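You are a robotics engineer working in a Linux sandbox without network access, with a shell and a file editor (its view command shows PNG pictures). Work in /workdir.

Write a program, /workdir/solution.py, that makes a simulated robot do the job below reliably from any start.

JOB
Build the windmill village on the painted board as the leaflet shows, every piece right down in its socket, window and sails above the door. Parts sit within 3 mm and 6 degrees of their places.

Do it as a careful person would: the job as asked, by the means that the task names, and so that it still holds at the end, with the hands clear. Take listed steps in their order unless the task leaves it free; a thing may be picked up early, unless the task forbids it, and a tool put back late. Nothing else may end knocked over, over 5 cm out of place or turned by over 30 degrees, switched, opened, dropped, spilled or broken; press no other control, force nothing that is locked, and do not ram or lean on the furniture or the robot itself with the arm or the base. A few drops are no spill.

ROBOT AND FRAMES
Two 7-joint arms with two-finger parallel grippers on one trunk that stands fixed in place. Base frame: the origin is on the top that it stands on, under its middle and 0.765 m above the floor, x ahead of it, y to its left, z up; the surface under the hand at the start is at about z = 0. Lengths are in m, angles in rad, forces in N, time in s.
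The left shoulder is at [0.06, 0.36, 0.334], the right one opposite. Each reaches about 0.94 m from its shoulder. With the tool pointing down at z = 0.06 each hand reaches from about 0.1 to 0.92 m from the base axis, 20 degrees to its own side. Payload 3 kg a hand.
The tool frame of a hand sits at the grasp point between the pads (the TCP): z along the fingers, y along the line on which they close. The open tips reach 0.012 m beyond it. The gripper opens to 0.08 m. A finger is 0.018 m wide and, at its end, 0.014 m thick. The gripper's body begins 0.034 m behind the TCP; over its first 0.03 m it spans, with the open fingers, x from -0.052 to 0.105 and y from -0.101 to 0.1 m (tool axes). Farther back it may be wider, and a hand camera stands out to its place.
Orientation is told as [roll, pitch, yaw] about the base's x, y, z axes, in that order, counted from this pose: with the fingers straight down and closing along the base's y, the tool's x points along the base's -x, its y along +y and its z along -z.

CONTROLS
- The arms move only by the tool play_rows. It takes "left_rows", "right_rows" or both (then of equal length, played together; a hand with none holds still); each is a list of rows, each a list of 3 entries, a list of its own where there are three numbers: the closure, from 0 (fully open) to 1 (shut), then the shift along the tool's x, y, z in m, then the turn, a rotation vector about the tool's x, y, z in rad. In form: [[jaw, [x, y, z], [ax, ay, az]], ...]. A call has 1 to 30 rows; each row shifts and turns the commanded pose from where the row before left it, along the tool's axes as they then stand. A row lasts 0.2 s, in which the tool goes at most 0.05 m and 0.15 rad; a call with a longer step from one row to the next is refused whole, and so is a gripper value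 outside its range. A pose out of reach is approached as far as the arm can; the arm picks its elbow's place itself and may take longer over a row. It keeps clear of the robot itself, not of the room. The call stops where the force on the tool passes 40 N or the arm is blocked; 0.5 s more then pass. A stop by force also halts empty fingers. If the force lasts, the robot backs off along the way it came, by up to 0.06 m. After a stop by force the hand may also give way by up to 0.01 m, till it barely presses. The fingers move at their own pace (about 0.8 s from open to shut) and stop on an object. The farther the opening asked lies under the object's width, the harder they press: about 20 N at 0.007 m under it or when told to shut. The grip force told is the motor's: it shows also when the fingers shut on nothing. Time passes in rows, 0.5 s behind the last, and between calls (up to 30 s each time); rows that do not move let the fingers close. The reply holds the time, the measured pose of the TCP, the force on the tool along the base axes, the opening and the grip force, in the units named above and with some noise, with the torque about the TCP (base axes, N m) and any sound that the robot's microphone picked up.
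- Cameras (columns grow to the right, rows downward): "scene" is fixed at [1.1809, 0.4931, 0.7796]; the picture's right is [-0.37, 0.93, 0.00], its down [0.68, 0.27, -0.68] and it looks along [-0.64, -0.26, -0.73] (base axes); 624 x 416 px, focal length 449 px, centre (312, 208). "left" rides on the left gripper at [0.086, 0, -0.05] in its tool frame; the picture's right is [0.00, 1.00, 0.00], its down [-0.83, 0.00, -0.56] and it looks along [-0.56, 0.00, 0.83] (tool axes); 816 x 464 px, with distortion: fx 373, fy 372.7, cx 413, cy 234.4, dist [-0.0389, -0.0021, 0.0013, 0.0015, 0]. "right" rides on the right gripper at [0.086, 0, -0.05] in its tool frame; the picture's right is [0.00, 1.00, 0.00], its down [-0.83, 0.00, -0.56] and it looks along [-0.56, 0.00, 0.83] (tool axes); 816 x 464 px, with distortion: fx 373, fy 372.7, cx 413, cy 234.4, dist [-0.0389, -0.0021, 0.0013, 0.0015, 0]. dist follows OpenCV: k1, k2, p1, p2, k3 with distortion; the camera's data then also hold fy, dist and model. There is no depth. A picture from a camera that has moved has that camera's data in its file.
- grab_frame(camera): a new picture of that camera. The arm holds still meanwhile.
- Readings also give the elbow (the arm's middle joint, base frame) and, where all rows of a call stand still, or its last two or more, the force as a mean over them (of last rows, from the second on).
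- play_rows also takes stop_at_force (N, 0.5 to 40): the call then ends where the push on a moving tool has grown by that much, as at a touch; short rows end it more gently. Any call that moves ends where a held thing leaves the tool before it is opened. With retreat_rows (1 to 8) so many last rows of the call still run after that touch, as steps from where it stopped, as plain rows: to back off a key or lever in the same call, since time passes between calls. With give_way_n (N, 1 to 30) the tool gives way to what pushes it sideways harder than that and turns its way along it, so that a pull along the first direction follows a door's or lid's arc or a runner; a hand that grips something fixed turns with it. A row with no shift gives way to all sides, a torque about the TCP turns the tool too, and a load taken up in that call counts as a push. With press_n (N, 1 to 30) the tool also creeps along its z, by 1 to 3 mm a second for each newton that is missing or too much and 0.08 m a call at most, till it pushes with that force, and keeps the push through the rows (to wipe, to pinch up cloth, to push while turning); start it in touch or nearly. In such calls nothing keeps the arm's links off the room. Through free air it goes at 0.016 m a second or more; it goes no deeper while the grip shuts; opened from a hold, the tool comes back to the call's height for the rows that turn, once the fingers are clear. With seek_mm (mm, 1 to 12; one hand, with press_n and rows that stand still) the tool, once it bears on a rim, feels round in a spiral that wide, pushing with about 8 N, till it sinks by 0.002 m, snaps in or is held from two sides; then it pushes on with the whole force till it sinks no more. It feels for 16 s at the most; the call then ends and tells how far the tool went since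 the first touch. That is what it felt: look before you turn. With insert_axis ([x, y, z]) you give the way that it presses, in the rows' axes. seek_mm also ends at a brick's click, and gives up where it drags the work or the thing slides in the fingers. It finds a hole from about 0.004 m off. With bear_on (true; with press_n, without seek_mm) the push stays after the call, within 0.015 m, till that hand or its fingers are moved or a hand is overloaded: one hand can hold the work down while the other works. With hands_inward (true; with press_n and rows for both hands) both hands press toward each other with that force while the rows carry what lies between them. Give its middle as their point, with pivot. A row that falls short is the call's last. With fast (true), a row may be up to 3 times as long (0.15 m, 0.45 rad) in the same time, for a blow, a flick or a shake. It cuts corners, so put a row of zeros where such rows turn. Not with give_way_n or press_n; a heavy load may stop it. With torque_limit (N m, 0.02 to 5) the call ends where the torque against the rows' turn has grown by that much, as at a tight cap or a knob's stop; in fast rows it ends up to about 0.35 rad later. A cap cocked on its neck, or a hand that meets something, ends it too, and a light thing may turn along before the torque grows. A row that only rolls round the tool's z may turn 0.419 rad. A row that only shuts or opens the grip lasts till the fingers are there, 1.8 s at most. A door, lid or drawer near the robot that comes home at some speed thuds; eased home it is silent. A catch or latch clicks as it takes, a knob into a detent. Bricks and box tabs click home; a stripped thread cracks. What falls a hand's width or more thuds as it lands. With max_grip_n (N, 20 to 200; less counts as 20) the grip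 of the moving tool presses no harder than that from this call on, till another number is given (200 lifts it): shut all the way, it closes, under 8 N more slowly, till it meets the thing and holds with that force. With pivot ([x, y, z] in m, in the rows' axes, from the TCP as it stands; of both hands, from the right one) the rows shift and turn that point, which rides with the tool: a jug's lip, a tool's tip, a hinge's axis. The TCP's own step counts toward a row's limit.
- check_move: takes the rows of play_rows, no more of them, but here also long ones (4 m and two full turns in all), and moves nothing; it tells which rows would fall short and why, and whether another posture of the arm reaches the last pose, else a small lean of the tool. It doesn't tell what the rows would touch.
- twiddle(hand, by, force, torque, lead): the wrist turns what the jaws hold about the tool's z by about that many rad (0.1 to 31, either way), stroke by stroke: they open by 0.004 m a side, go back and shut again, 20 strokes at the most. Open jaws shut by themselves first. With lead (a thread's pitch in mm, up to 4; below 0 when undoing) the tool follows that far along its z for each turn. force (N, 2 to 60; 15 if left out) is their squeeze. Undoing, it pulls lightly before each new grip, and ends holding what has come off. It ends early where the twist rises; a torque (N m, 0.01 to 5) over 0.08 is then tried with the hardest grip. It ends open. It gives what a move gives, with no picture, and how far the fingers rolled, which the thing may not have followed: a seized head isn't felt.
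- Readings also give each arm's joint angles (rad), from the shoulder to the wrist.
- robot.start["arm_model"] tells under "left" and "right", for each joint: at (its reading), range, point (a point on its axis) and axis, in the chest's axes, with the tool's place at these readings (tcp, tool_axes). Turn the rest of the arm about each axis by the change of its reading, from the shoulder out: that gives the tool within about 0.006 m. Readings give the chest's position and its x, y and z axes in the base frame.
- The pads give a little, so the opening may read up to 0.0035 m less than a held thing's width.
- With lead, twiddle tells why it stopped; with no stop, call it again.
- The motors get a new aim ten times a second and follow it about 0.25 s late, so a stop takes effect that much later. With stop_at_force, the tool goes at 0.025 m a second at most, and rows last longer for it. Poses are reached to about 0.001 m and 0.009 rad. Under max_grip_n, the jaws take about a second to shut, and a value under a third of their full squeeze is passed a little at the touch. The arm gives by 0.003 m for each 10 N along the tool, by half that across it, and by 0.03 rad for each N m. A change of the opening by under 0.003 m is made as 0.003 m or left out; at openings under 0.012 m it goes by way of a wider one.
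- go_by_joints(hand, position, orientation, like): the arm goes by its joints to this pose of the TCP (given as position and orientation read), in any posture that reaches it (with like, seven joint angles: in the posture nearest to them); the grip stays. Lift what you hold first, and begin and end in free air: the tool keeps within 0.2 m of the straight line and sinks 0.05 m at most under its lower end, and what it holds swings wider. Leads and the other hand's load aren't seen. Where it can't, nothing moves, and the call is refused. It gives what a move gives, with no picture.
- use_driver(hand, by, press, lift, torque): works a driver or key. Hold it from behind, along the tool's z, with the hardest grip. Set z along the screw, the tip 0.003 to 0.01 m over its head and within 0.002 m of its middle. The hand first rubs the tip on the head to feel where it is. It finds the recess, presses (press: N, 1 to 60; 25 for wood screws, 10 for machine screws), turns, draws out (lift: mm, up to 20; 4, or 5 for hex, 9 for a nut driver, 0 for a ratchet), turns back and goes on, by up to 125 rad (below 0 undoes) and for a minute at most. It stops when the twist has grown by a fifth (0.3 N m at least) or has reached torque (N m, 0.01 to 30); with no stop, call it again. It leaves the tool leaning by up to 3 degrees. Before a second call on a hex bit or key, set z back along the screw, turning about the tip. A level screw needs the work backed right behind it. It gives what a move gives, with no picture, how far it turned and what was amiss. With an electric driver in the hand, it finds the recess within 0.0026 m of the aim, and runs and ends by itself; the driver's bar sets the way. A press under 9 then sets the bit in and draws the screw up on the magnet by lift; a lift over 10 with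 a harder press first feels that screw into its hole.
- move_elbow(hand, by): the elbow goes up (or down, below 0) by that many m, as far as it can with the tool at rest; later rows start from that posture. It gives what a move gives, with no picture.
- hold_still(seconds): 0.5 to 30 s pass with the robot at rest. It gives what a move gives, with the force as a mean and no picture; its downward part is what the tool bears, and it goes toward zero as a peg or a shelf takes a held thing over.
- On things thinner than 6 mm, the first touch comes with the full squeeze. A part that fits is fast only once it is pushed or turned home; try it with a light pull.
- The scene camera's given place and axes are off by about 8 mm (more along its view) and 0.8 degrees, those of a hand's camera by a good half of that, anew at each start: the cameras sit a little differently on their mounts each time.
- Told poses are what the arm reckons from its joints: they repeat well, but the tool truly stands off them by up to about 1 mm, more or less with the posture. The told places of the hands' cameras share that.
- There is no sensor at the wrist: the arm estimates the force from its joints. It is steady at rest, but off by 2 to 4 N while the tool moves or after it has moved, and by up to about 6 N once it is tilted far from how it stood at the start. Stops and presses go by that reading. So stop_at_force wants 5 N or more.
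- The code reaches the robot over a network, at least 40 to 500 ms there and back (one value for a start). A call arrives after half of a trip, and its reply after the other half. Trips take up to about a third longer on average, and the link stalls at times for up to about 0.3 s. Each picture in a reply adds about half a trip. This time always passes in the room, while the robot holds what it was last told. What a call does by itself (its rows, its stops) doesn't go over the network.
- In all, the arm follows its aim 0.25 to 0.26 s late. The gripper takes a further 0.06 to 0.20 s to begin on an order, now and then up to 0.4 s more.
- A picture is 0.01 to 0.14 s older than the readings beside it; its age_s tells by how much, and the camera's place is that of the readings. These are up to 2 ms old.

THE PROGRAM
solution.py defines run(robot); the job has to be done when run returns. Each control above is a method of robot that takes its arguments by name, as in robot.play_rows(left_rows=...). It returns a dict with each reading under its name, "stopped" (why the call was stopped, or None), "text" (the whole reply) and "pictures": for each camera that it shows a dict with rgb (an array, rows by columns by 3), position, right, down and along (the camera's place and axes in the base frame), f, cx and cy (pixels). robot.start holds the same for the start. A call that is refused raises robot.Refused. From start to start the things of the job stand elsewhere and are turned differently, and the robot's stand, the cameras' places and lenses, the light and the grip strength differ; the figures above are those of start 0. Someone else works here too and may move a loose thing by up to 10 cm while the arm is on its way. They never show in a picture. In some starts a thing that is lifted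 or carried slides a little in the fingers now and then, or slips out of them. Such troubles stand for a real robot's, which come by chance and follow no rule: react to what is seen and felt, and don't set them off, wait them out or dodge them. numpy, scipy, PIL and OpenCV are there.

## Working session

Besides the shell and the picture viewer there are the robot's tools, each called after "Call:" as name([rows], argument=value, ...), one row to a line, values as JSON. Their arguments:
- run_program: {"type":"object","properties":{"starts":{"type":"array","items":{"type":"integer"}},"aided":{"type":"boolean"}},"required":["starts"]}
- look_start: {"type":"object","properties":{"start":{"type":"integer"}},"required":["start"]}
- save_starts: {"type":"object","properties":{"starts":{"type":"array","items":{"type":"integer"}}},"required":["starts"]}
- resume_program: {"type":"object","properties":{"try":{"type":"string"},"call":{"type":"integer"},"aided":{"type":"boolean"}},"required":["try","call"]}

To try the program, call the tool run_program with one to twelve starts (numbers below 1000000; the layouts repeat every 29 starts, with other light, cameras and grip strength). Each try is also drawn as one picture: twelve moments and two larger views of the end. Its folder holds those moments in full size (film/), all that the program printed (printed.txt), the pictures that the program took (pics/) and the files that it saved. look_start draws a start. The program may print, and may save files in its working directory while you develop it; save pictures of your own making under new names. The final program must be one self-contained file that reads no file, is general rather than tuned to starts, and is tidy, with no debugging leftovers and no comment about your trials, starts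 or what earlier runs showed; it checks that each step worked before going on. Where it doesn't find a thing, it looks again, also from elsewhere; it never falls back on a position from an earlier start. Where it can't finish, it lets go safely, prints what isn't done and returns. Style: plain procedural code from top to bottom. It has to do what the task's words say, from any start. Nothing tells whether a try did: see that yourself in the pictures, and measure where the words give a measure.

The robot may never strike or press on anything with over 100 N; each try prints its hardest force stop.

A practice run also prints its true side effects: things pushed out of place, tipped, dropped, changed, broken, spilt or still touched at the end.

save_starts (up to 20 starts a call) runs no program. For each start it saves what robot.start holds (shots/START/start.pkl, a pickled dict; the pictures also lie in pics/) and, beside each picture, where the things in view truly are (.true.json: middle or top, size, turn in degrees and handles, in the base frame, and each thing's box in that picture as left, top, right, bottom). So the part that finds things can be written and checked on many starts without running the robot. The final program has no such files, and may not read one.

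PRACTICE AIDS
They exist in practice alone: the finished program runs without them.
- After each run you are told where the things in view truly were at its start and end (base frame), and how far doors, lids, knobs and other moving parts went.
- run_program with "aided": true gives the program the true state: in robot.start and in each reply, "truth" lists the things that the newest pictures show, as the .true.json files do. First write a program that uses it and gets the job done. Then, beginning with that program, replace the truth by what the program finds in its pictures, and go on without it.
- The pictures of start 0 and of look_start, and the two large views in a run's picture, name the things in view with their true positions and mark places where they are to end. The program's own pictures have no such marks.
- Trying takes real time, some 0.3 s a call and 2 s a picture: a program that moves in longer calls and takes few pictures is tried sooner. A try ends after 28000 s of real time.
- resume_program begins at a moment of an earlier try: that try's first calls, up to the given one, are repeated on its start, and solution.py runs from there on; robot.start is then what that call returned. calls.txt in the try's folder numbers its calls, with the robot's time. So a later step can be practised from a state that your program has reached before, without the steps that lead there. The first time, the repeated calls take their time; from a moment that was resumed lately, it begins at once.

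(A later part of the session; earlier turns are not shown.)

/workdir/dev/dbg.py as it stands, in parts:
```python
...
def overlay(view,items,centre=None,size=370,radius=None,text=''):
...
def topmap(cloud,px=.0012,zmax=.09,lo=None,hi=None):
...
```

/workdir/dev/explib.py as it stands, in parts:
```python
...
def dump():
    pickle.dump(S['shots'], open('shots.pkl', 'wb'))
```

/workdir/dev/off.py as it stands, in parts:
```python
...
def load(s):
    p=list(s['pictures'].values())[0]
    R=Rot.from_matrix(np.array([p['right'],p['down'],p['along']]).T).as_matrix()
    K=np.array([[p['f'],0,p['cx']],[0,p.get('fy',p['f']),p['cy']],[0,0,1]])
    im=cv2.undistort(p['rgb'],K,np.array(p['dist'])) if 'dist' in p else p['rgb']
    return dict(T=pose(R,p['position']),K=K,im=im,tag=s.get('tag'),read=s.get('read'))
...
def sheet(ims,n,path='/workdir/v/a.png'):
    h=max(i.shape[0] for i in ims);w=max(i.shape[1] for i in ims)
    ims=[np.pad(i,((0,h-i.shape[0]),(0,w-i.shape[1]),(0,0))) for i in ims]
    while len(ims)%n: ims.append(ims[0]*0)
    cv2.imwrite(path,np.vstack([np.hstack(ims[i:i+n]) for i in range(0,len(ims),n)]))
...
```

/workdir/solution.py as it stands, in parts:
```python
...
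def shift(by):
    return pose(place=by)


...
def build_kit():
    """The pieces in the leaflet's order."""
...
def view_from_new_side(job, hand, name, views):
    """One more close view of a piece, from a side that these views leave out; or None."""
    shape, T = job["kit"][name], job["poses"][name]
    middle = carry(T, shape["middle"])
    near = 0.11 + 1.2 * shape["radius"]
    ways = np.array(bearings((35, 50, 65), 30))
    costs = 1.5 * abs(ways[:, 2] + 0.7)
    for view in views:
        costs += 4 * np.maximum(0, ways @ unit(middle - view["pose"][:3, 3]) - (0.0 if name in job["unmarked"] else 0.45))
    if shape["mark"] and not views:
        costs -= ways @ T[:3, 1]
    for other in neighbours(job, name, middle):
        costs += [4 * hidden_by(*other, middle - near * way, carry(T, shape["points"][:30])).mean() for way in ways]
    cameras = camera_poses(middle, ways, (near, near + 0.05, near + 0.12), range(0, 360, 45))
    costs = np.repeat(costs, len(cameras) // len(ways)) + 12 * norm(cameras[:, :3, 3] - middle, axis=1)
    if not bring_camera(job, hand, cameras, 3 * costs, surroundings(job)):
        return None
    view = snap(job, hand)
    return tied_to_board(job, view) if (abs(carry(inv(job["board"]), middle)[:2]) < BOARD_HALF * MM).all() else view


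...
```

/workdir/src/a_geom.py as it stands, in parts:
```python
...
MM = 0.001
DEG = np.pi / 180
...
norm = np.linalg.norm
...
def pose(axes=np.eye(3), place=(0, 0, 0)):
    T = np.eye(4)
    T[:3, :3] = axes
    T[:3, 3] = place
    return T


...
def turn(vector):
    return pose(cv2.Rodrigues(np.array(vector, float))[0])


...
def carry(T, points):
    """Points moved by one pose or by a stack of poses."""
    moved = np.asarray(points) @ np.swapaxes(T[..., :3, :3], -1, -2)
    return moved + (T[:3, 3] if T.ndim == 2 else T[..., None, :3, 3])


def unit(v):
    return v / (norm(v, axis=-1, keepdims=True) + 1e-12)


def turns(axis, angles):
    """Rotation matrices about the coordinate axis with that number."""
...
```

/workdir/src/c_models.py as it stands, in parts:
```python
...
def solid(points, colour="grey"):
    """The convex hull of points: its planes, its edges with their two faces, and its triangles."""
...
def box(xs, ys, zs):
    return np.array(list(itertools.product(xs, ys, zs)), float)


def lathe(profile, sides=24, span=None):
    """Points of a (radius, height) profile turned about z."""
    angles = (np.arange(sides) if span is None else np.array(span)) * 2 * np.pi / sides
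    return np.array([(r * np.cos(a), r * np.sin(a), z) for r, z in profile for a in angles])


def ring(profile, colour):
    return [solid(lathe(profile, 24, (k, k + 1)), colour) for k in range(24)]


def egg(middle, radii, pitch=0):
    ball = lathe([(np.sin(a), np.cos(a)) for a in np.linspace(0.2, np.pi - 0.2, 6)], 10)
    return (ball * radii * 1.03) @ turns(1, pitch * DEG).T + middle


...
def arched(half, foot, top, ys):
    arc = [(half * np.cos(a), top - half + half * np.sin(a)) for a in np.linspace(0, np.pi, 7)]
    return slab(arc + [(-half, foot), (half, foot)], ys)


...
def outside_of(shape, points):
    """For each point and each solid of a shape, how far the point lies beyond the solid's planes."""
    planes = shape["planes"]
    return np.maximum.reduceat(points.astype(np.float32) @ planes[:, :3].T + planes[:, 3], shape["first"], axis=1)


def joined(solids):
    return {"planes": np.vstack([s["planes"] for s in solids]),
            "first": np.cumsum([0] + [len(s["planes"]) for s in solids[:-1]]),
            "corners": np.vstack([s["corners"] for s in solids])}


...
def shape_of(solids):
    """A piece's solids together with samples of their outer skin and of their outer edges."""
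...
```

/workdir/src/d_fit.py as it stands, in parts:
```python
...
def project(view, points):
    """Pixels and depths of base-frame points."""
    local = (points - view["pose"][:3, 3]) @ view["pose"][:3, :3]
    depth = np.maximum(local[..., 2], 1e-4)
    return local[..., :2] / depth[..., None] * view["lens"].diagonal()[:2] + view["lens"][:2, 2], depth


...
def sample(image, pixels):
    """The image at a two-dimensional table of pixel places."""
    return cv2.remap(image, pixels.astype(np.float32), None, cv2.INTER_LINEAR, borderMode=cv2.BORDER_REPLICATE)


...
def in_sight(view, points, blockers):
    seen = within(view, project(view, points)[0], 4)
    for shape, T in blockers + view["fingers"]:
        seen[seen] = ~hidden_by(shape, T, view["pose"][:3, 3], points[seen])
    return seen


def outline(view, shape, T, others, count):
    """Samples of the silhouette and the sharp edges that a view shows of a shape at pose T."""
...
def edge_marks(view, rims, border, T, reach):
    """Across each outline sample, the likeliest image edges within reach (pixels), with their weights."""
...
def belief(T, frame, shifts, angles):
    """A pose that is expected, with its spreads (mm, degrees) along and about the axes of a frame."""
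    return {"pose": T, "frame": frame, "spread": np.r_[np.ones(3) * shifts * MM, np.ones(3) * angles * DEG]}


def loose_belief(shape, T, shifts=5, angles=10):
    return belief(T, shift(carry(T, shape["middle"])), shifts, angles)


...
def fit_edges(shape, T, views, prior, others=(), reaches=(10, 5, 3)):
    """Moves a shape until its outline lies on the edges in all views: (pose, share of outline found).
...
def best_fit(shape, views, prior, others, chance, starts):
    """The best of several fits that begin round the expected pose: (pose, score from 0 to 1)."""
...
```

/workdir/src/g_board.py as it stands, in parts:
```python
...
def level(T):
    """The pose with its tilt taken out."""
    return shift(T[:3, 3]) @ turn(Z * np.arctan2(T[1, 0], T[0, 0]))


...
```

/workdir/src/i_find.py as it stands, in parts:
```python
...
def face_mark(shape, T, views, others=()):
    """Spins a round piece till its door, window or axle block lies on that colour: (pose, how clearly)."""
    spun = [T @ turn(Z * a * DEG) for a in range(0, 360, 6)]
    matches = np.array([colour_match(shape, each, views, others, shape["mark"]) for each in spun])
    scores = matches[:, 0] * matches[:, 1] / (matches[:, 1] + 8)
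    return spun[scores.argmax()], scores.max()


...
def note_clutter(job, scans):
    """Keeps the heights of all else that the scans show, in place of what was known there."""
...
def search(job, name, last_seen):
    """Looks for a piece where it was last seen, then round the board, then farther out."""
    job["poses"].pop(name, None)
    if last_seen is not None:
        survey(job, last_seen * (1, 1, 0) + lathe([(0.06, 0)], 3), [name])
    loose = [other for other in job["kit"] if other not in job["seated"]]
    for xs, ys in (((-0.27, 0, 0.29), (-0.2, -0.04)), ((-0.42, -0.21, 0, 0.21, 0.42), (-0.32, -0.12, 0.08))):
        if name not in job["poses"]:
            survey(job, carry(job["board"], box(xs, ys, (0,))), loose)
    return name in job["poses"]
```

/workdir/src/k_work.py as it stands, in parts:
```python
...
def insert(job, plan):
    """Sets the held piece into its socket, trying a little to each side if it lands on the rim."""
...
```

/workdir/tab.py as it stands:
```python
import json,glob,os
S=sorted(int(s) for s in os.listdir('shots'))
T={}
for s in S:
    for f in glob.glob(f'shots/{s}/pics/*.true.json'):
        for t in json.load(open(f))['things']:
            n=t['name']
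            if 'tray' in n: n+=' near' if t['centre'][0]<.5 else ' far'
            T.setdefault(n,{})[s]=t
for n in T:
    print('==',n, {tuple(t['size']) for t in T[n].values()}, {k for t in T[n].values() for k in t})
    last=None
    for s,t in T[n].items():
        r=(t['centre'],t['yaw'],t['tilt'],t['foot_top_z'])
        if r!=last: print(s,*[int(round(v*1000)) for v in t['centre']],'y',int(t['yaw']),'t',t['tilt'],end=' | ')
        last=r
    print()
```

```bash
cd /workdir && cat > dev/ov.py <<'E'
import sys,glob,cv2,os
sys.path.insert(0,'/workdir/dev')
from off import sheet
run,pat=sys.argv[1],sys.argv[2]; lo,hi=(int(v) for v in sys.argv[3:5]) if len(sys.argv)>4 else (0,99999)
fs=[f for f in sorted(glob.glob(f'/workdir/runs/{run}/ov/*{pat}*.jpg')) if lo<=int(os.path.basename(f)[:4])<=hi]
n=int(sys.argv[5]) if len(sys.argv)>5 else 20
if len(fs)>n: fs=[fs[round(i*(len(fs)-1)/(n-1))] for i in range(n)]
sheet([cv2.imread(f) for f in fs],5)
E
python3 dev/ov.py 009_start0 _ 0 370 20
```

```text
(no output)
```

View /workdir/v/a.png

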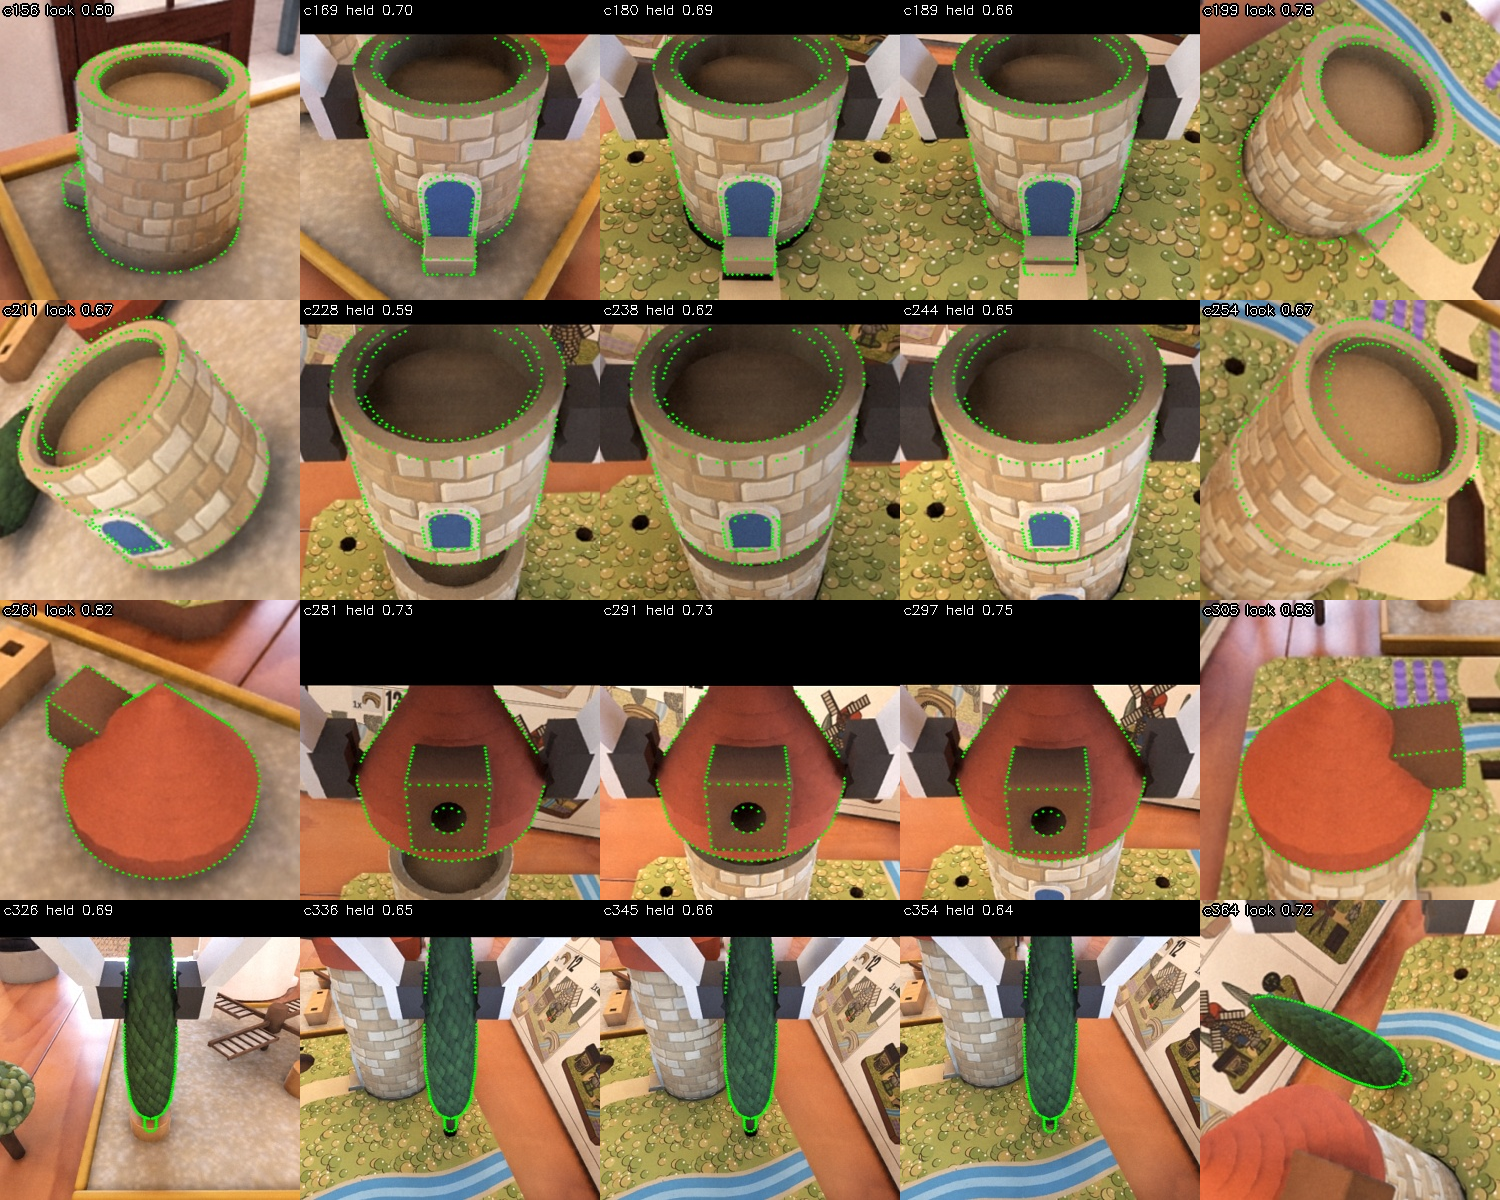

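```bash
cd /workdir; python3 tab.py | grep -A1 -E "olive|short cyp|well roof" | cut -c1-1300; cd dev; cat > t4.py <<'E'
from dbg import *
job,scans=pickle.load(open(sys.argv[1],'rb'))
cloud=np.vstack([c for v,c in scans]);print(len(cloud))
sheet(list(topmap(cloud,.0018)),2)
E
python3 t4.py ../runs/009_start0/scan150.pkl
```

```text
== well roof {(0.058, 0.03, 0.071)} {'name', 'box', 'yaw', 'size', 'foot_top_z', 'centre', 'tilt'}
0 849 201 28 y -55 t 94 | 1 871 200 27 y 145 t 100 | 2 864 433 23 y -4 t 90 | 3 879 269 39 y -69 t 152 | 4 834 187 27 y 13 t 87 | 5 641 359 36 y -112 t 0 | 6 616 373 36 y -167 t 0 | 7 668 -416 39 y 90 t 152 | 8 654 342 36 y -157 t 0 | 9 796 208 26 y 30 t 96 | 11 731 265 23 y 92 t 90 | 12 850 285 23 y -128 t 90 | 13 771 221 46 y -177 t 0 | 14 796 209 27 y 118 t 98 | 15 784 249 29 y 101 t 103 | 16 732 348 23 y 66 t 90 | 17 656 405 36 y 91 t 0 | 18 787 282 23 y 97 t 90 | 19 810 227 26 y 163 t 97 | 20 625 -379 46 y 90 t 0 | 21 768 435 22 y 111 t 77 | 22 789 427 21 y 156 t 77 | 23 664 447 36 y 150 t 0 | 24 797 189 28 y 9 t 89 | 25 761 223 46 y 178 t 0 | 26 653 353 36 y 146 t 0 | 27 663 438 36 y 44 t 0 | 28 773 406 23 y 173 t 90 | 29 849 202 28 y -55 t 94 | 30 871 200 27 y 145 t 100 | 31 864 433 23 y -4 t 90 | 39 783 263 39 y 155 t 152 | 
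--
== little olive tree {(0.05, 0.05, 0.067)} {'name', 'box', 'yaw', 'size', 'foot_top_z', 'centre', 'tilt'}
0 365 124 34 y 153 t 0 | 1 198 182 42 y 178 t 0 | 2 244 161 34 y -6 t 0 | 3 220 127 34 y -176 t 0 | 4 272 203 42 y -167 t 0 | 5 281 164 34 y -54 t 0 | 6 301 117 34 y 122 t 0 | 7 533 118 34 y 52 t 0 | 8 229 113 34 y -154 t 0 | 9 245 154 34 y 8 t 0 | 11 201 117 34 y 110 t 0 | 12 361 134 34 y -16 t 0 | 13 265 118 34 y -139 t 0 | 14 271 163 34 y -15 t 0 | 15 379 151 34 y -161 t 0 | 16 190 205 42 y 161 t 0 | 17 245 208 41 y 106 t 154 | 18 243 133 34 y 115 t 0 | 19 265 160 34 y -90 t 0 | 20 527 97 34 y 109 t 0 | 21 311 109 34 y -171 t 0 | 22 276 150 34 y 149 t 0 | 23 312 121 34 y 21 t 0 | 24 272 128 34 y -122 t 0 | 25 221 159 34 y 56 t 0 | 26 243 126 34 y -59 t 0 | 27 262 116 34 y 53 t 0 | 28 209 196 42 y -31 t 0 | 29 365 124 34 y 153 t 0 | 30 198 182 42 y 178 t 0 | 31 244 161 34 y -6 t 0 | 39 284 201 42 y -177 t 0 | 
--
== short cypress {(0.027, 0.026, 0.085)} {'name', 'box', 'yaw', 'size', 'foot_top_z', 'centre', 'tilt'}
0 861 300 20 y -61 t 95 | 1 670 364 13 y 60 t 87 | 2 868 221 51 y 180 t 0 | 3 811 294 20 y -43 t 95 | 4 752 415 20 y 63 t 95 | 5 838 186 20 y 41 t 94 | 6 860 223 51 y 179 t 0 | 7 773 -265 12 y 67 t 95 | 8 870 259 20 y 37 t 95 | 9 671 379 12 y -152 t 95 | 11 864 243 20 y -99 t 95 | 12 872 214 51 y 82 t 0 | 13 844 204 20 y 44 t 95 | 14 850 216 51 y 179 t 0 | 15 689 390 19 y 88 t 68 | 16 855 267 20 y -86 t 95 | 17 844 264 20 y 40 t 95 | 18 647 312 12 y 28 t 95 | 19 639 330 12 y 39 t 95 | 20 661 -446 20 y -167 t 95 | 21 867 309 20 y -122 t 95 | 22 831 367 20 y 88 t 95 | 23 850 217 51 y 179 t 0 | 24 750 277 20 y -32 t 95 | 25 849 431 20 y -51 t 95 | 26 870 257 20 y -112 t 95 | 27 843 183 20 y -72 t 95 | 28 812 216 20 y 139 t 95 | 29 861 301 20 y -61 t 95 |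 30 670 364 13 y 60 t 87 | 31 868 221 51 y 180 t 0 | 39 863 331 20 y -150 t 95 | 
350022
```

View /workdir/v/a.png

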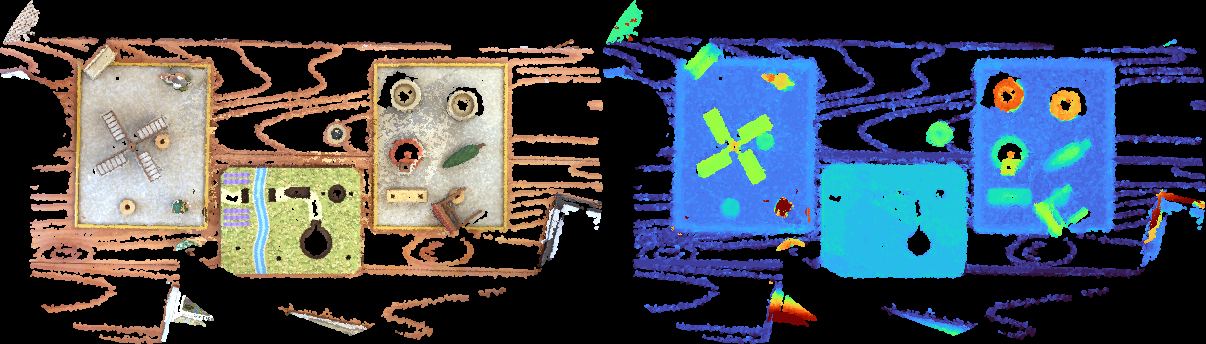

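```bash
cd /workdir && sed -i 's/((-0.27, 0, 0.29), (-0.2, -0.04))/((-0.26, 0, 0.27), (-0.22, -0.1, 0.03))/' src/i_find.py && cat src/*.py > solution.py && sed -i 's/near = 0.11 + 1.2 \* shape/near = 0.085 + 1.0 * shape/; s/bearings((35, 50, 65), 30)/bearings((20, 35, 50, 75), 30)/; s/costs = 1.5 \* abs(ways\[:, 2\] + 0.7)/costs = 3 * abs(ways[:, 2] + (0.95 if len(views)==0 else 0.35))/' solution.py && cat >> solution.py <<'E'
def run(robot):
    import pickle
    job,scans=pickle.load(open('/workdir/runs/009_start0/scan150.pkl','rb'))
    job.update(robot=robot,kit=build_kit())
    job['poses']['olive tree']=shift((.365,.1245,0))
    note_clutter(job,scans)
    out={}
    for n in job['kit']:
        views=[]
        for k in range(7):
            v=view_from_new_side(job,'left',n,views)
            if v: views.append(v)
        out[n]=(job['poses'][n],views)
    pickle.dump(out,open('/workdir/dev/close0.pkl','wb'))
E
```

```text
(no output)
```

Call:
resume_program(try="009_start0", call=150)

```text
start 0: the program ran to its end; ended at 680 s after 308 calls; force stops 0; side effects: none; picture: runs/010_start0/film.png
truly, at the start (base frame, m): painted village board middle [0.549, 0.183, 0.01], turned 180.0 degrees; mill tower foot middle [0.751, 0.413, 0.038], turned -145.0 degrees; mill tower top middle [0.858, 0.391, 0.033], turned 109.0 degrees; well roof middle [0.849, 0.201, 0.028], turned -55.0 degrees; mill roof middle [0.757, 0.299, 0.034], turned -5.0 degrees; sail cross middle [0.262, 0.318, 0.03], turned -16.0 degrees; tall cypress middle [0.35, 0.208, 0.071], turned 179.0 degrees; stone well middle [0.632, 0.34, 0.016], turned 175.0 degrees; stone bridge middle [0.205, 0.47, 0.02], turned 46.0 degrees; little olive tree middle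 [0.365, 0.124, 0.034], turned 153.0 degrees; clay donkey middle [0.34, 0.437, 0.037], turned 164.0 degrees; short cypress middle [0.861, 0.3, 0.02], turned -61.0 degrees; windmill leaflet middle [0.522, -0.073, 0.133], turned 168.0 degrees; flower bunch middle [0.926, -0.019, 0.254], turned 90.0 degrees; village piece tray middle [0.282, 0.319, 0.014], turned 179.0 degrees; village piece tray middle [0.818, 0.316, 0.012], turned 180.0 degrees
truly, at the end (base frame, m): painted village board middle [0.549, 0.183, 0.01], turned 180.0 degrees; mill tower foot middle [0.751, 0.413, 0.038], turned -145.0 degrees; mill tower top middle [0.858, 0.391, 0.033], turned 109.0 degrees; well roof middle [0.849, 0.201, 0.028], turned -55.0 degrees; mill roof middle [0.757, 0.299, 0.034], turned -5.0 degrees; sail cross middle [0.262, 0.318, 0.03], turned -16.0 degrees; tall cypress middle [0.35, 0.208, 0.071], turned 179.0 degrees; stone well middle [0.632, 0.34, 0.016], turned 175.0 degrees; stone bridge middle [0.205, 0.47, 0.02], turned 46.0 degrees; little olive tree middle [0.365, 0.124, 0.034], turned 153.0 degrees; clay donkey middle [0.34, 0.437, 0.037], turned 164.0 degrees; short cypress middle [0.861, 0.3, 0.02], turned -61.0 degrees; village piece tray middle [0.282, 0.319, 0.014], turned 179.0 degrees
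```

```bash
cd /workdir/dev && cat > m5.py <<'E'
from dbg import *
D=pickle.load(open('close0.pkl','rb'));kit=build_kit()
def posed(n):
    sh=kit[n];T,views=D[n];rng=np.random.default_rng(0)
    if T[2,2]>.99:
        T=level(T);T[2,3]=.008*(T[2,3]>.004)
        if sh['mark']: T=face_mark(sh,T,views)[0]
        return best_fit(sh,views,belief(T,T,(2,2,.3),(.1,.1,4)),[],rng,3)
    return best_fit(sh,views,loose_belief(sh,T,2,3),[],rng,3)
if __name__=='__main__':
    ims=[]
    for n in sys.argv[2:]:
        T,s=posed(n);print(n,s,T[:3,3]*1000)
        ims+=[overlay(D[n][1][int(k)],[(kit[n],T)],size=480,radius=kit[n]['radius']*.95) for k in sys.argv[1]]
    sheet(ims,3)
E
python3 m5.py 012 "tower foot" "tower top" "stone well"
```

```text
tower foot 0.7815197305253736 [753.41 409.49   7.53]
tower top 0.6990032481430899 [857.75 391.95   7.75]
stone well 0.8764794755138416 [631.16 340.47  -0.03]
```

View /workdir/v/a.png

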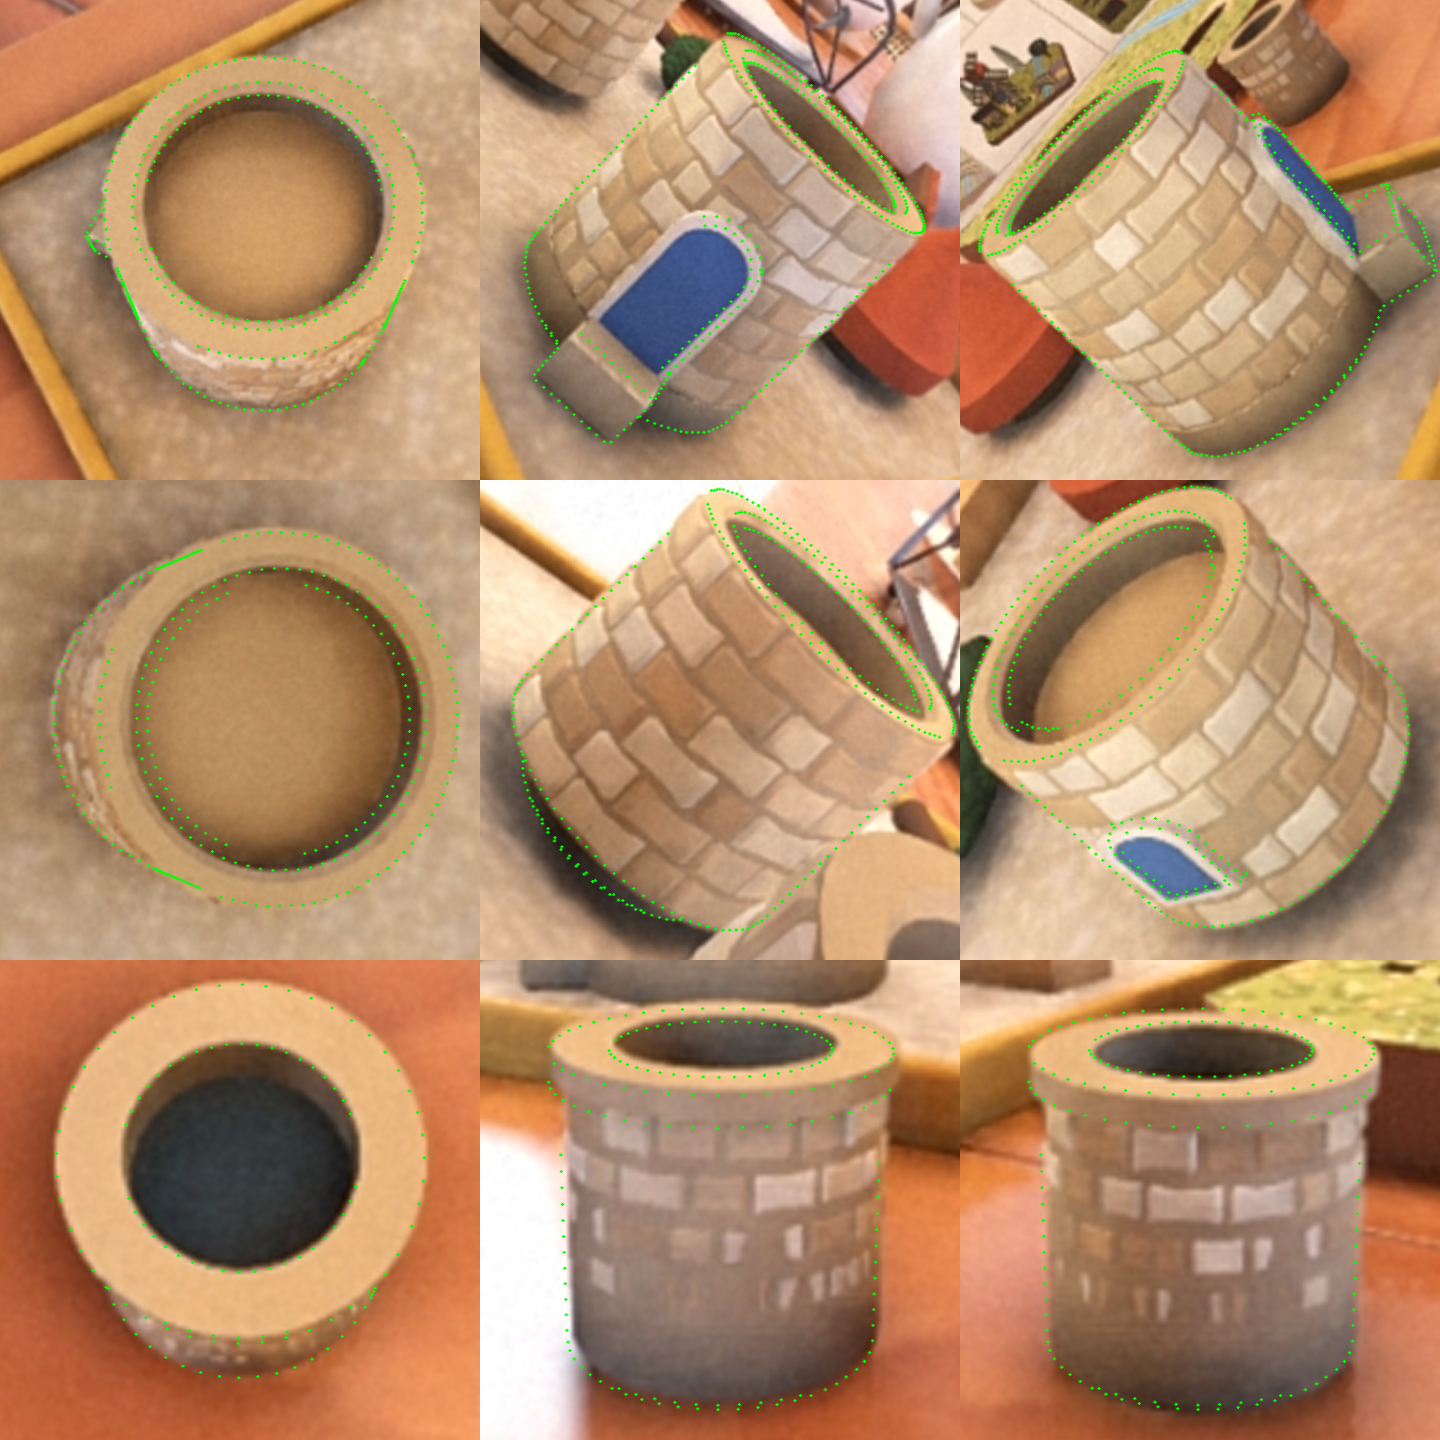

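```bash
cd /workdir/dev && sed -i 's/size=480/size=375/; s/sheet(ims,3)/sheet(ims,4)/' m5.py && python3 m5.py 12 "tall cypress" "short cypress" "olive tree" "sail cross" "well roof" "stone bridge" donkey "mill roof"
```

```text
tall cypress 0.6770063380249663 [349.7  208.32   7.9 ]
short cypress 0.7094116262393102 [896.29 321.71  24.09]
olive tree 0.6936721233226921 [364.99 124.93  -0.08]
sail cross 0.6748852759472881 [261.82 318.77   7.26]
well roof 0.8138027235656256 [877.35 222.81  29.78]
stone bridge 0.7483111328760277 [202.81 468.82   5.95]
donkey 0.6652860697904498 [342.48 436.51   7.56]
mill roof 0.7825346788715452 [757.34 303.33   8.25]
```

View /workdir/v/a.png

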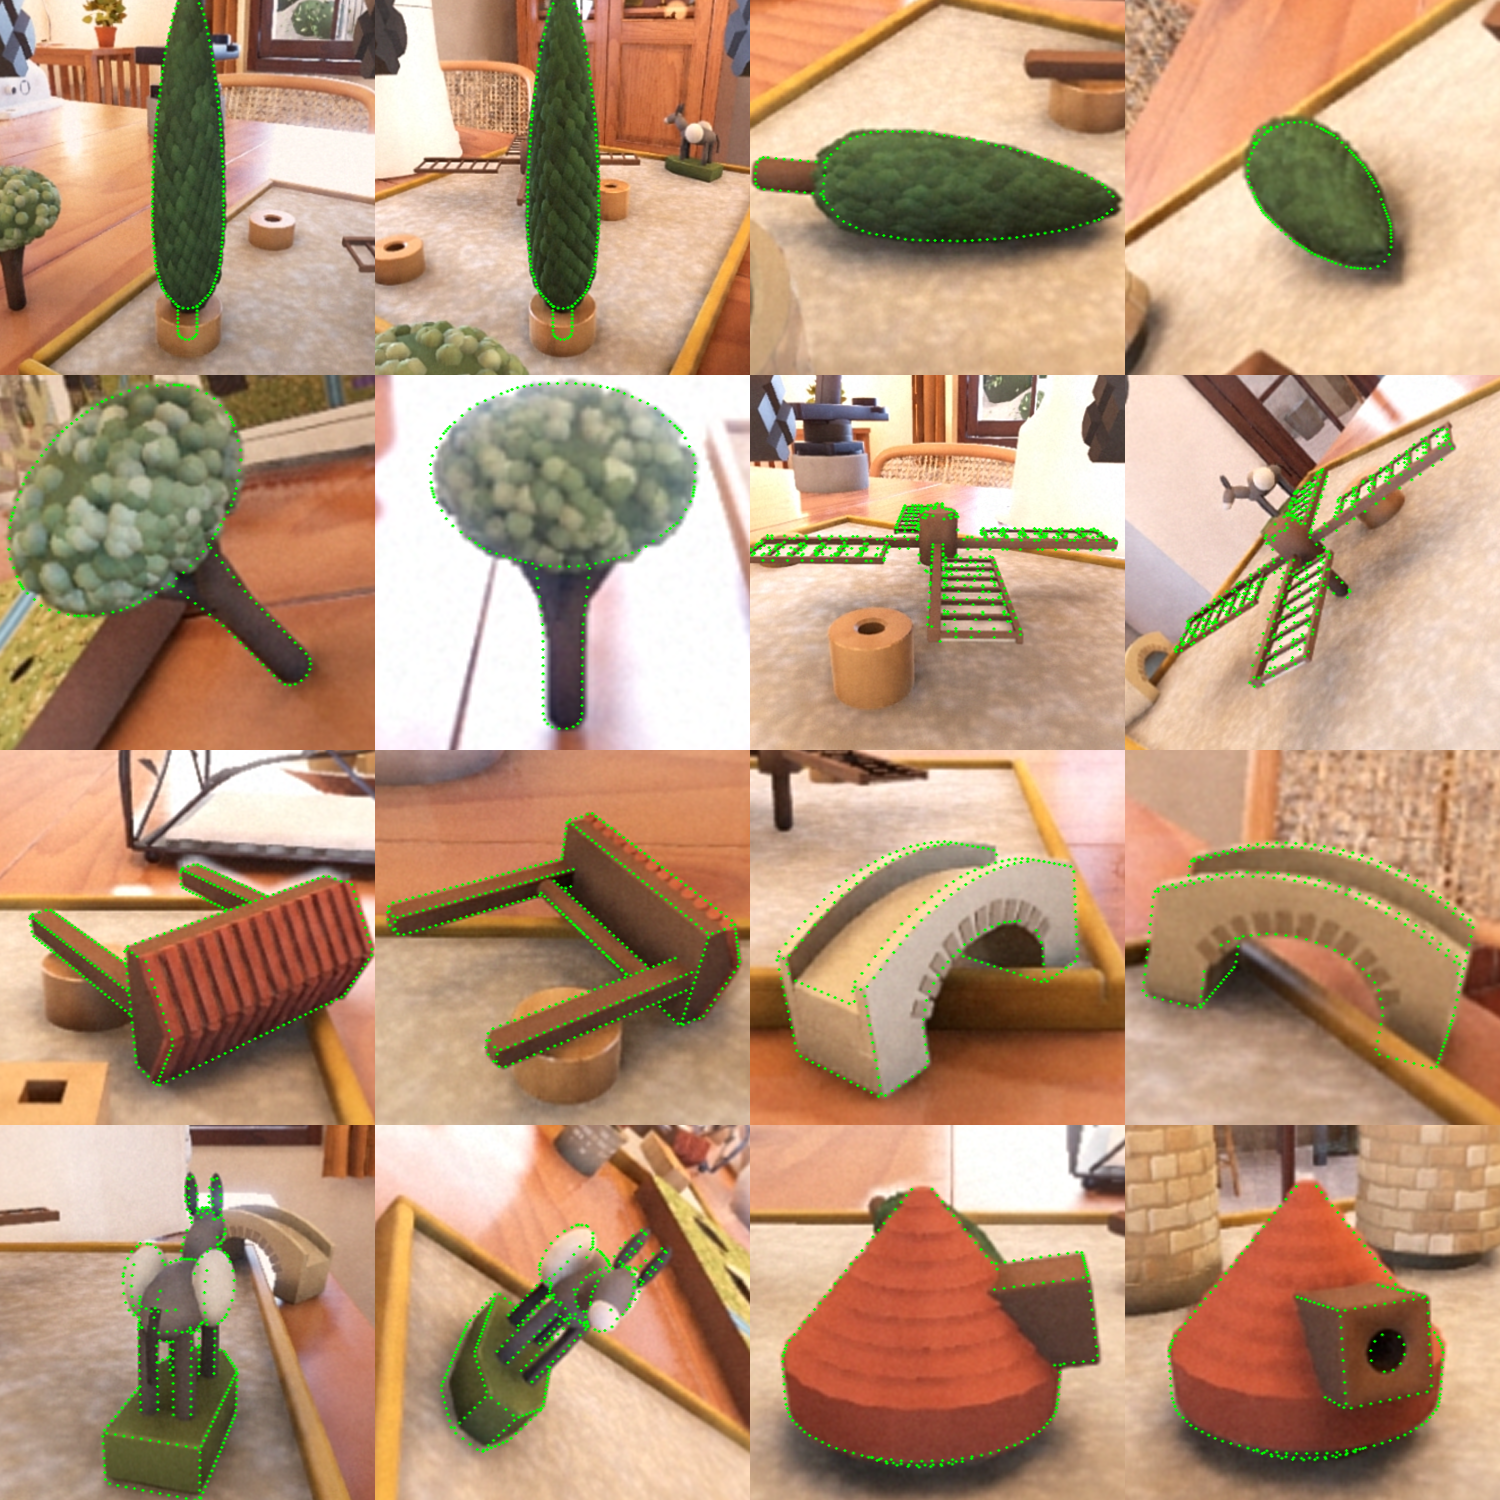

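```bash
cd /workdir/dev && cat > m6.py <<'E'
from m5 import *
import re
SRC={
"tower foot":'''[solid(lathe([(28, 0), ({r0=29}, 1), ({r0}, 10), (({r1=27}*42+{r0}*8)/50, 52)]), "stone"),
            *ring([({ri=20.5}, 52), (({r1}*42+{r0}*8)/50, 52), ({r1}, 60), ({rc=22.2}, 60), ({ri}, {zc=58.4})], "stone"),
            solid(box((-{sx=9}, {sx}), (-{sy=39}, -26), (0, {sz=14})), "stone"),
            solid(arched({fw=9}, {sz}, {ft=44.5}, (-{fy=29.8}, -25)), "white"), solid(arched({dw=7}, {sz}, {dt=42.4}, (-{fy}-.4, -25)), "blue")]''',
"tower top":'''[solid(lathe([(19, 0), (20, 1), (20, 8)]), "stone"), solid(lathe([({r0=27.3}, {z0=8}), (({r1=26}*34+{r0}*8)/42, 42)]), "stone"),
            *ring([({ri=20.5}, 42), (({r1}*34+{r0}*8)/42, 42), ({r1}, {h=50}), ({rc=22.2}, {h}), ({ri}, {zc=48.4})], "stone"),
            solid(arched({fw=7}, {fb=16}, {ft=36}, (-{fy=27.6}, -23)), "white"), solid(arched({dw=5}, {db=18}, {dt=34}, (-{fy}-.4, -23)), "blue")]''',
"mill roof":'''(lambda M:[solid(lathe([(19, 0), (20, 1), (20, 8)]), "bark"),
            solid(lathe([({r=28.5}, {z0=8}), ({r}, {z1=18}), ({r2=3.5}, 49.5), ({r3=1.5}, 52)]), "tile"),
            solid(carry(M, box((-{bx=8.5}, {bx}), (-{bl=8.5}, {bh=8.5}), (-26, 0)) * MM) / MM, "wood"), solid(carry(M, lathe([(3.5, -1), ({rh=3.7}, 0.15)], 12) * MM) / MM, "bark")])(shift((0, -{my=33.5} * MM, {mz=29} * MM)) @ turn(X * {a=40} *2* DEG))''',
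"tall cypress":'''[solid(lathe([(3, 0), (4, 1), (4, 18)], 12), "bark"),
            solid(lathe([(r, {z0=14} + s * (125 - {z0})) for r, s in [({a=6}, 0), ({b=10.5}, 0.06), ({c=12.3}, 0.15), ({d=13.1}, 0.3), ({e=12.6}, 0.48), ({f=10.8}, 0.66), ({g=7.8}, 0.83), ({h=4.4}, 0.95), (1.2, 1)]], 16), "cypress")]''',
"short cypress":'''[solid(lathe([(3, 0), ({r=4}, 1), ({r}, 18)], 12), "bark"),
            solid(lathe([(r, {z0=14} + s * (85 - {z0})) for r, s in [({a=6}, 0), ({b=10.5}, 0.06), ({c=12.3}, 0.15), ({d=13.1}, 0.3), ({e=12.6}, 0.48), ({f=10.8}, 0.66), ({g=7.8}, 0.83), ({h=4.4}, 0.95), (1.2, 1)]], 16), "cypress")]''',
"olive tree":'''[solid(lathe([(3, 0), ({r=4}, 1), ({r}, {z=22})], 12), "bark"), solid(lathe([({r}, {z}), ({r2=8.5}, 37)], 12), "bark"),
            solid(lathe([({R=24.5} * np.sin(a), {c=51} + {H=16} * np.cos(a)) for a in np.linspace(0.15, np.pi - 0.15, 10)], 20), "olive")]''',
"sail cross":'''[solid(lathe([(2.2, 0), (3, 1), (3, 23)], 12), "bark"), solid(lathe([({r=8}-1, {z0=20}), ({r}, {z0}+1), ({r}, {z1=44}-1), ({r}-1, {z1})], 16), "wood")]+[solid(bar @ turns(2, a * DEG).T, "wood") for a in (45, 135, 225, 315) for bar in 
    [box((6, {L=74.5}), (-{w=2}, {w}), ({zb=29}, {zt=33})), box(({x0=20.6}-.6, {x1=73.4}+.6), ({y0=18.4}, {y1=20}), ({zl=31}-1, {zl}+1))]+[box((x - {t=0.6}, x + {t}), ({w}, {y0}), ({zl}-.8, {zl}+.8)) for x in np.linspace({x0}, {x1}, 7)]]''',
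"donkey":'''[solid([(x, side * y, z) for x, y in ((-{pb=23}, {pw=10}), ({pk=12}, {pw}), ({pf=23}, {pn=4})) for side in (-1, 1) for z in (0, {ph=12})], "lawn"), solid(egg(({bx=-4}, 0, {bz=35}), ({ba=15.5}, {bb=7}, {bc=7.5})), "grey"),
              solid(egg(({nx=12.5}, 0, {nz=42}), (8.5, {nb=4}, {nc=4.5}), -50), "grey"), solid(egg(({hx=21}, 0, {hz=45.5}), ({ha=8}, {hb=3.8}, {hc=4}), 25), "grey"),
              solid(egg(({mx=26}, 0, {mz=42.5}), ({mr=3}, {mr}, {mr})), "white")]+[s for side in (-1,1) for s in [solid(egg(({sx=-4}, {sy=7.5} * side, {sz=38}), ({sa=7.5}, {sb=4}, {sc=8})), "white"),
                   solid(egg(({ex=15.3}, {ey=2.8} * side, {ez=53}), (2, 1.3, 5.3), -12), "grey")]+[solid(lathe([({lr=1.8}, {ph}), ({lr}, 32)], 10) + (x, {ly=3.6} * side, 0), "grey") for x in ({l0=-13.5}, {l1=6.5})]]''',
}
SRC["well roof"]='''[solid([(x, y, z) for x in (-{L=29}, {L}) for y, z in ((-{w=15}, {z0=55}), ({w}, {z0}), ({w}, {z1=61}), (0, {z2=69}), (-{w}, {z1}))], "wood"),
              solid(lathe([({r=2.5}, -22), ({r}, 22)], 10)[:, ::-1] + (0, 0, {zr=45}), "bark")]+[s for side in (-1,1) for s in [solid(np.vstack([box((-{l=3}, {l}), (-{l}, {l}), (1, {z0})), box((-2.2, 2.2), (-2.2, 2.2), (0,))]) + ({lx=25} * side, 0, 0), "wood"), solid([(x, side * y, z) for x in (-{T=28.5}, {T}) for y, z in ((0, {z2}), (0, {z3=71.3}), ({ty=16}, {tz=63}), ({w}, {z1}))], "tile")]]'''
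def rim_shape(solids):
    shape=joined(solids);rims=[]
    for k,body in enumerate(solids):
        rim=np.array([np.r_[a+(b-a)*(i+.5)/c,unit(b-a),l,r] for a,b,l,r in body['edges'] for c in [round(norm(b-a)/(1.2*MM))] for i in range(c)])
        free=np.delete(outside_of(shape,rim[:,:3]),k,axis=1).min(1)>.05*MM
        rims.append(np.c_[rim[free],np.tile(body['colour'],(free.sum(),1))])
    shape['rims']=np.vstack(rims).reshape(-1,5,3);return shape
for n in sys.argv[1:]:
    src=SRC[n];P={k:float(v) for k,v in re.findall(r'\{(\w+)=([-\d.]+)\}',src)};fmt=re.sub(r'\{(\w+)(=[-\d.]+)?\}',r'({\1})',src)
    T,s0=posed(n);views=D[n][1];P0=dict(P)
    for step,sig in ((.7,1.6),(.5,1.2),(.35,1.),(.25,.9)):
        sh=shape_of(eval(fmt.format(**P)))
        up=T[2,2]>.999
        T0=T.copy()
        if up: T0=level(T);T0[2,3]=.008*(T[2,3]>.004)
        T,s=fit_edges(sh,T,views,belief(T0,T0,(2,2,.15),(.1,.1,4)) if up else loose_belief(sh,T,2,3),reaches=(5,3))
        Ts=[fit_edges(sh,T,[v],belief(T,pose(v['pose'][:3,:3],T[:3,3]),(.3,.3,.01),.01),reaches=(3,))[0] for v in views]
        def score(P):
            sh=rim_shape(eval(fmt.format(**P)));out=[]
            for v,Tk in zip(views,Ts):
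                m=edge_marks(v,*outline(v,sh,Tk,[],1500),Tk,4)
                out.append((np.minimum(1,m['weight']/.4)*np.exp(-.5*(m['offset']/sig)**2)).max(1))
            return np.concatenate(out).mean()
        cur=score(P)
        for k in P:
            a,b=score({**P,k:P[k]-step}),score({**P,k:P[k]+step})
            d=step*np.sign(b-a) if max(a,b)>cur else step*.5*(b-a)/max(1e-9,2*cur-a-b)
            if abs(d)>.04: P[k]+=d;cur=max(a,b) if max(a,b)>cur else score(P)
    sh=shape_of(eval(fmt.format(**P)))
    print(n,'%.2f->%.2f'%(s0,best_fit(sh,views,loose_belief(sh,T,1,1),[],np.random.default_rng(0),1)[1]),' '.join('%s=%.1f'%kv for kv in P.items()),'size',np.ptp(sh['corners'],axis=0)*1000,'z %.1f'%(T[2,3]*1000),flush=True)
    for c in np.unique(sh['colours'],axis=0):
        i=np.flatnonzero((sh['colours']==c).all(1))[:300];pts=carry(T,sh['points'][i]);nn=sh['normals'][i]@T[:3,:3].T;rgb=[]
        for v in views:
            seen=(unit(v['pose'][:3,3]-pts)*nn).sum(1)>.4;seen[seen]=in_sight(v,pts[seen],[(sh,T)])
            if seen.any(): rgb.append(sample(v['image'],project(v,pts[seen])[0][None])[0]*v['gain'])
        if rgb: print('    ',c.astype(int),np.median(np.vstack(rgb),0).astype(int),end='')
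    print()
E
export OMP_NUM_THREADS=1 OPENBLAS_NUM_THREADS=1; python3 m6.py "tower foot" "tower top" "mill roof" "tall cypress" "short cypress" "olive tree" "well roof" > o1.txt 2>&1 & python3 m6.py "sail cross" donkey > o2.txt 2>&1; wait; cat o1.txt o2.txt
```

```text
tower foot 0.78->0.80 r0=28.9 r1=27.2 ri=20.4 rc=22.3 zc=58.5 sx=8.7 sy=39.1 sz=14.2 fw=7.7 ft=43.5 fy=29.1 dw=7.7 dt=41.4 size [57.82 67.98 60.  ] z 7.7
     [ 70 105 185] [ 63 100 185]     [185 172 145] [193 184 161]     [215 212 205] [206 222 246]
tower top 0.70->0.86 r0=27.3 z0=8.1 r1=25.6 ri=20.6 h=49.7 rc=22.2 zc=48.4 fw=6.8 fb=17.2 ft=36.8 fy=27.5 dw=4.9 db=19.3 dt=34.7 size [54.52 55.13 49.67] z 7.9
     [ 70 105 185] [ 94 144 229]     [185 172 145] [192 176 150]     [215 212 205] [219 238 244]
mill roof 0.78->0.81 r=28.5 z0=8.0 z1=18.9 r2=2.9 r3=1.5 bx=8.7 bl=8.9 bh=8.4 rh=3.4 my=33.7 mz=29.0 a=40.1 size [56.93 63.7  52.  ] z 8.1
     [70 50 40] [57 56 59]     [100  68  52] [113  81  71]     [185  85  65] [202 106  80]
tall cypress 0.68->0.74 z0=14.4 a=6.2 b=9.8 c=12.6 d=13.3 e=12.7 f=11.1 g=7.8 h=4.8 size [ 26.7  26.7 125. ] z 8.1
     [52 90 54] [64 97 75]     [70 50 40] [162 130  90]
short cypress 0.71->0.77 r=3.9 z0=14.1 a=5.1 b=10.1 c=12.5 d=13.4 e=12.7 f=11.5 g=7.2 h=5.5 size [26.87 26.87 85.  ] z 23.9
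     [52 90 54] [ 76 108  74]     [70 50 40] [137 105  82]
olive tree 0.69->0.74 r=3.9 z=20.4 r2=8.6 R=24.5 c=50.9 H=16.9 size [48.4  48.4  67.62] z 0.0
     [70 50 40] [74 64 71]     [115 140  88] [137 166 145]
well roof 0.81->0.84 L=28.9 w=14.9 z0=54.8 z1=60.5 z2=68.2 r=2.8 zr=44.8 l=3.0 lx=25.0 T=29.4 z3=71.7 ty=16.2 tz=63.2 size [58.71 32.44 71.74] z 29.9
     [70 50 40] [133  95  68]     [100  68  52] [125  92  71]     [185  85  65] [160  86  72]
sail cross 0.67->0.74 r=7.8 z0=19.0 z1=44.8 L=73.8 w=1.4 zb=29.0 zt=32.6 x0=20.9 x1=72.8 y0=19.6 y1=21.0 zl=30.7 t=0.5 size [133.58 133.58  44.75] z 7.7
     [70 50 40] [74 62 59]     [100  68  52] [122  97  83]
donkey 0.67->0.74 pb=23.7 pw=9.4 pk=11.0 pf=22.0 pn=3.8 ph=12.1 bx=-3.7 bz=34.0 ba=16.2 bb=6.9 bc=7.4 nx=12.7 nz=41.5 nb=4.0 nc=4.5 hx=20.1 hz=45.3 ha=7.2 hb=3.8 hc=4.1 mx=25.9 mz=42.1 mr=3.0 sx=-3.5 sy=7.0 sz=37.1 sa=7.6 sb=4.6 sc=7.9 ex=15.5 ey=3.0 ez=53.5 lr=2.0 ly=4.0 l0=-13.2 l1=6.8 size [52.57 22.59 58.83] z 8.0
     [72 95 45] [80 91 57]     [105 100 100] [89 86 93]     [215 212 205] [206 213 226]
```

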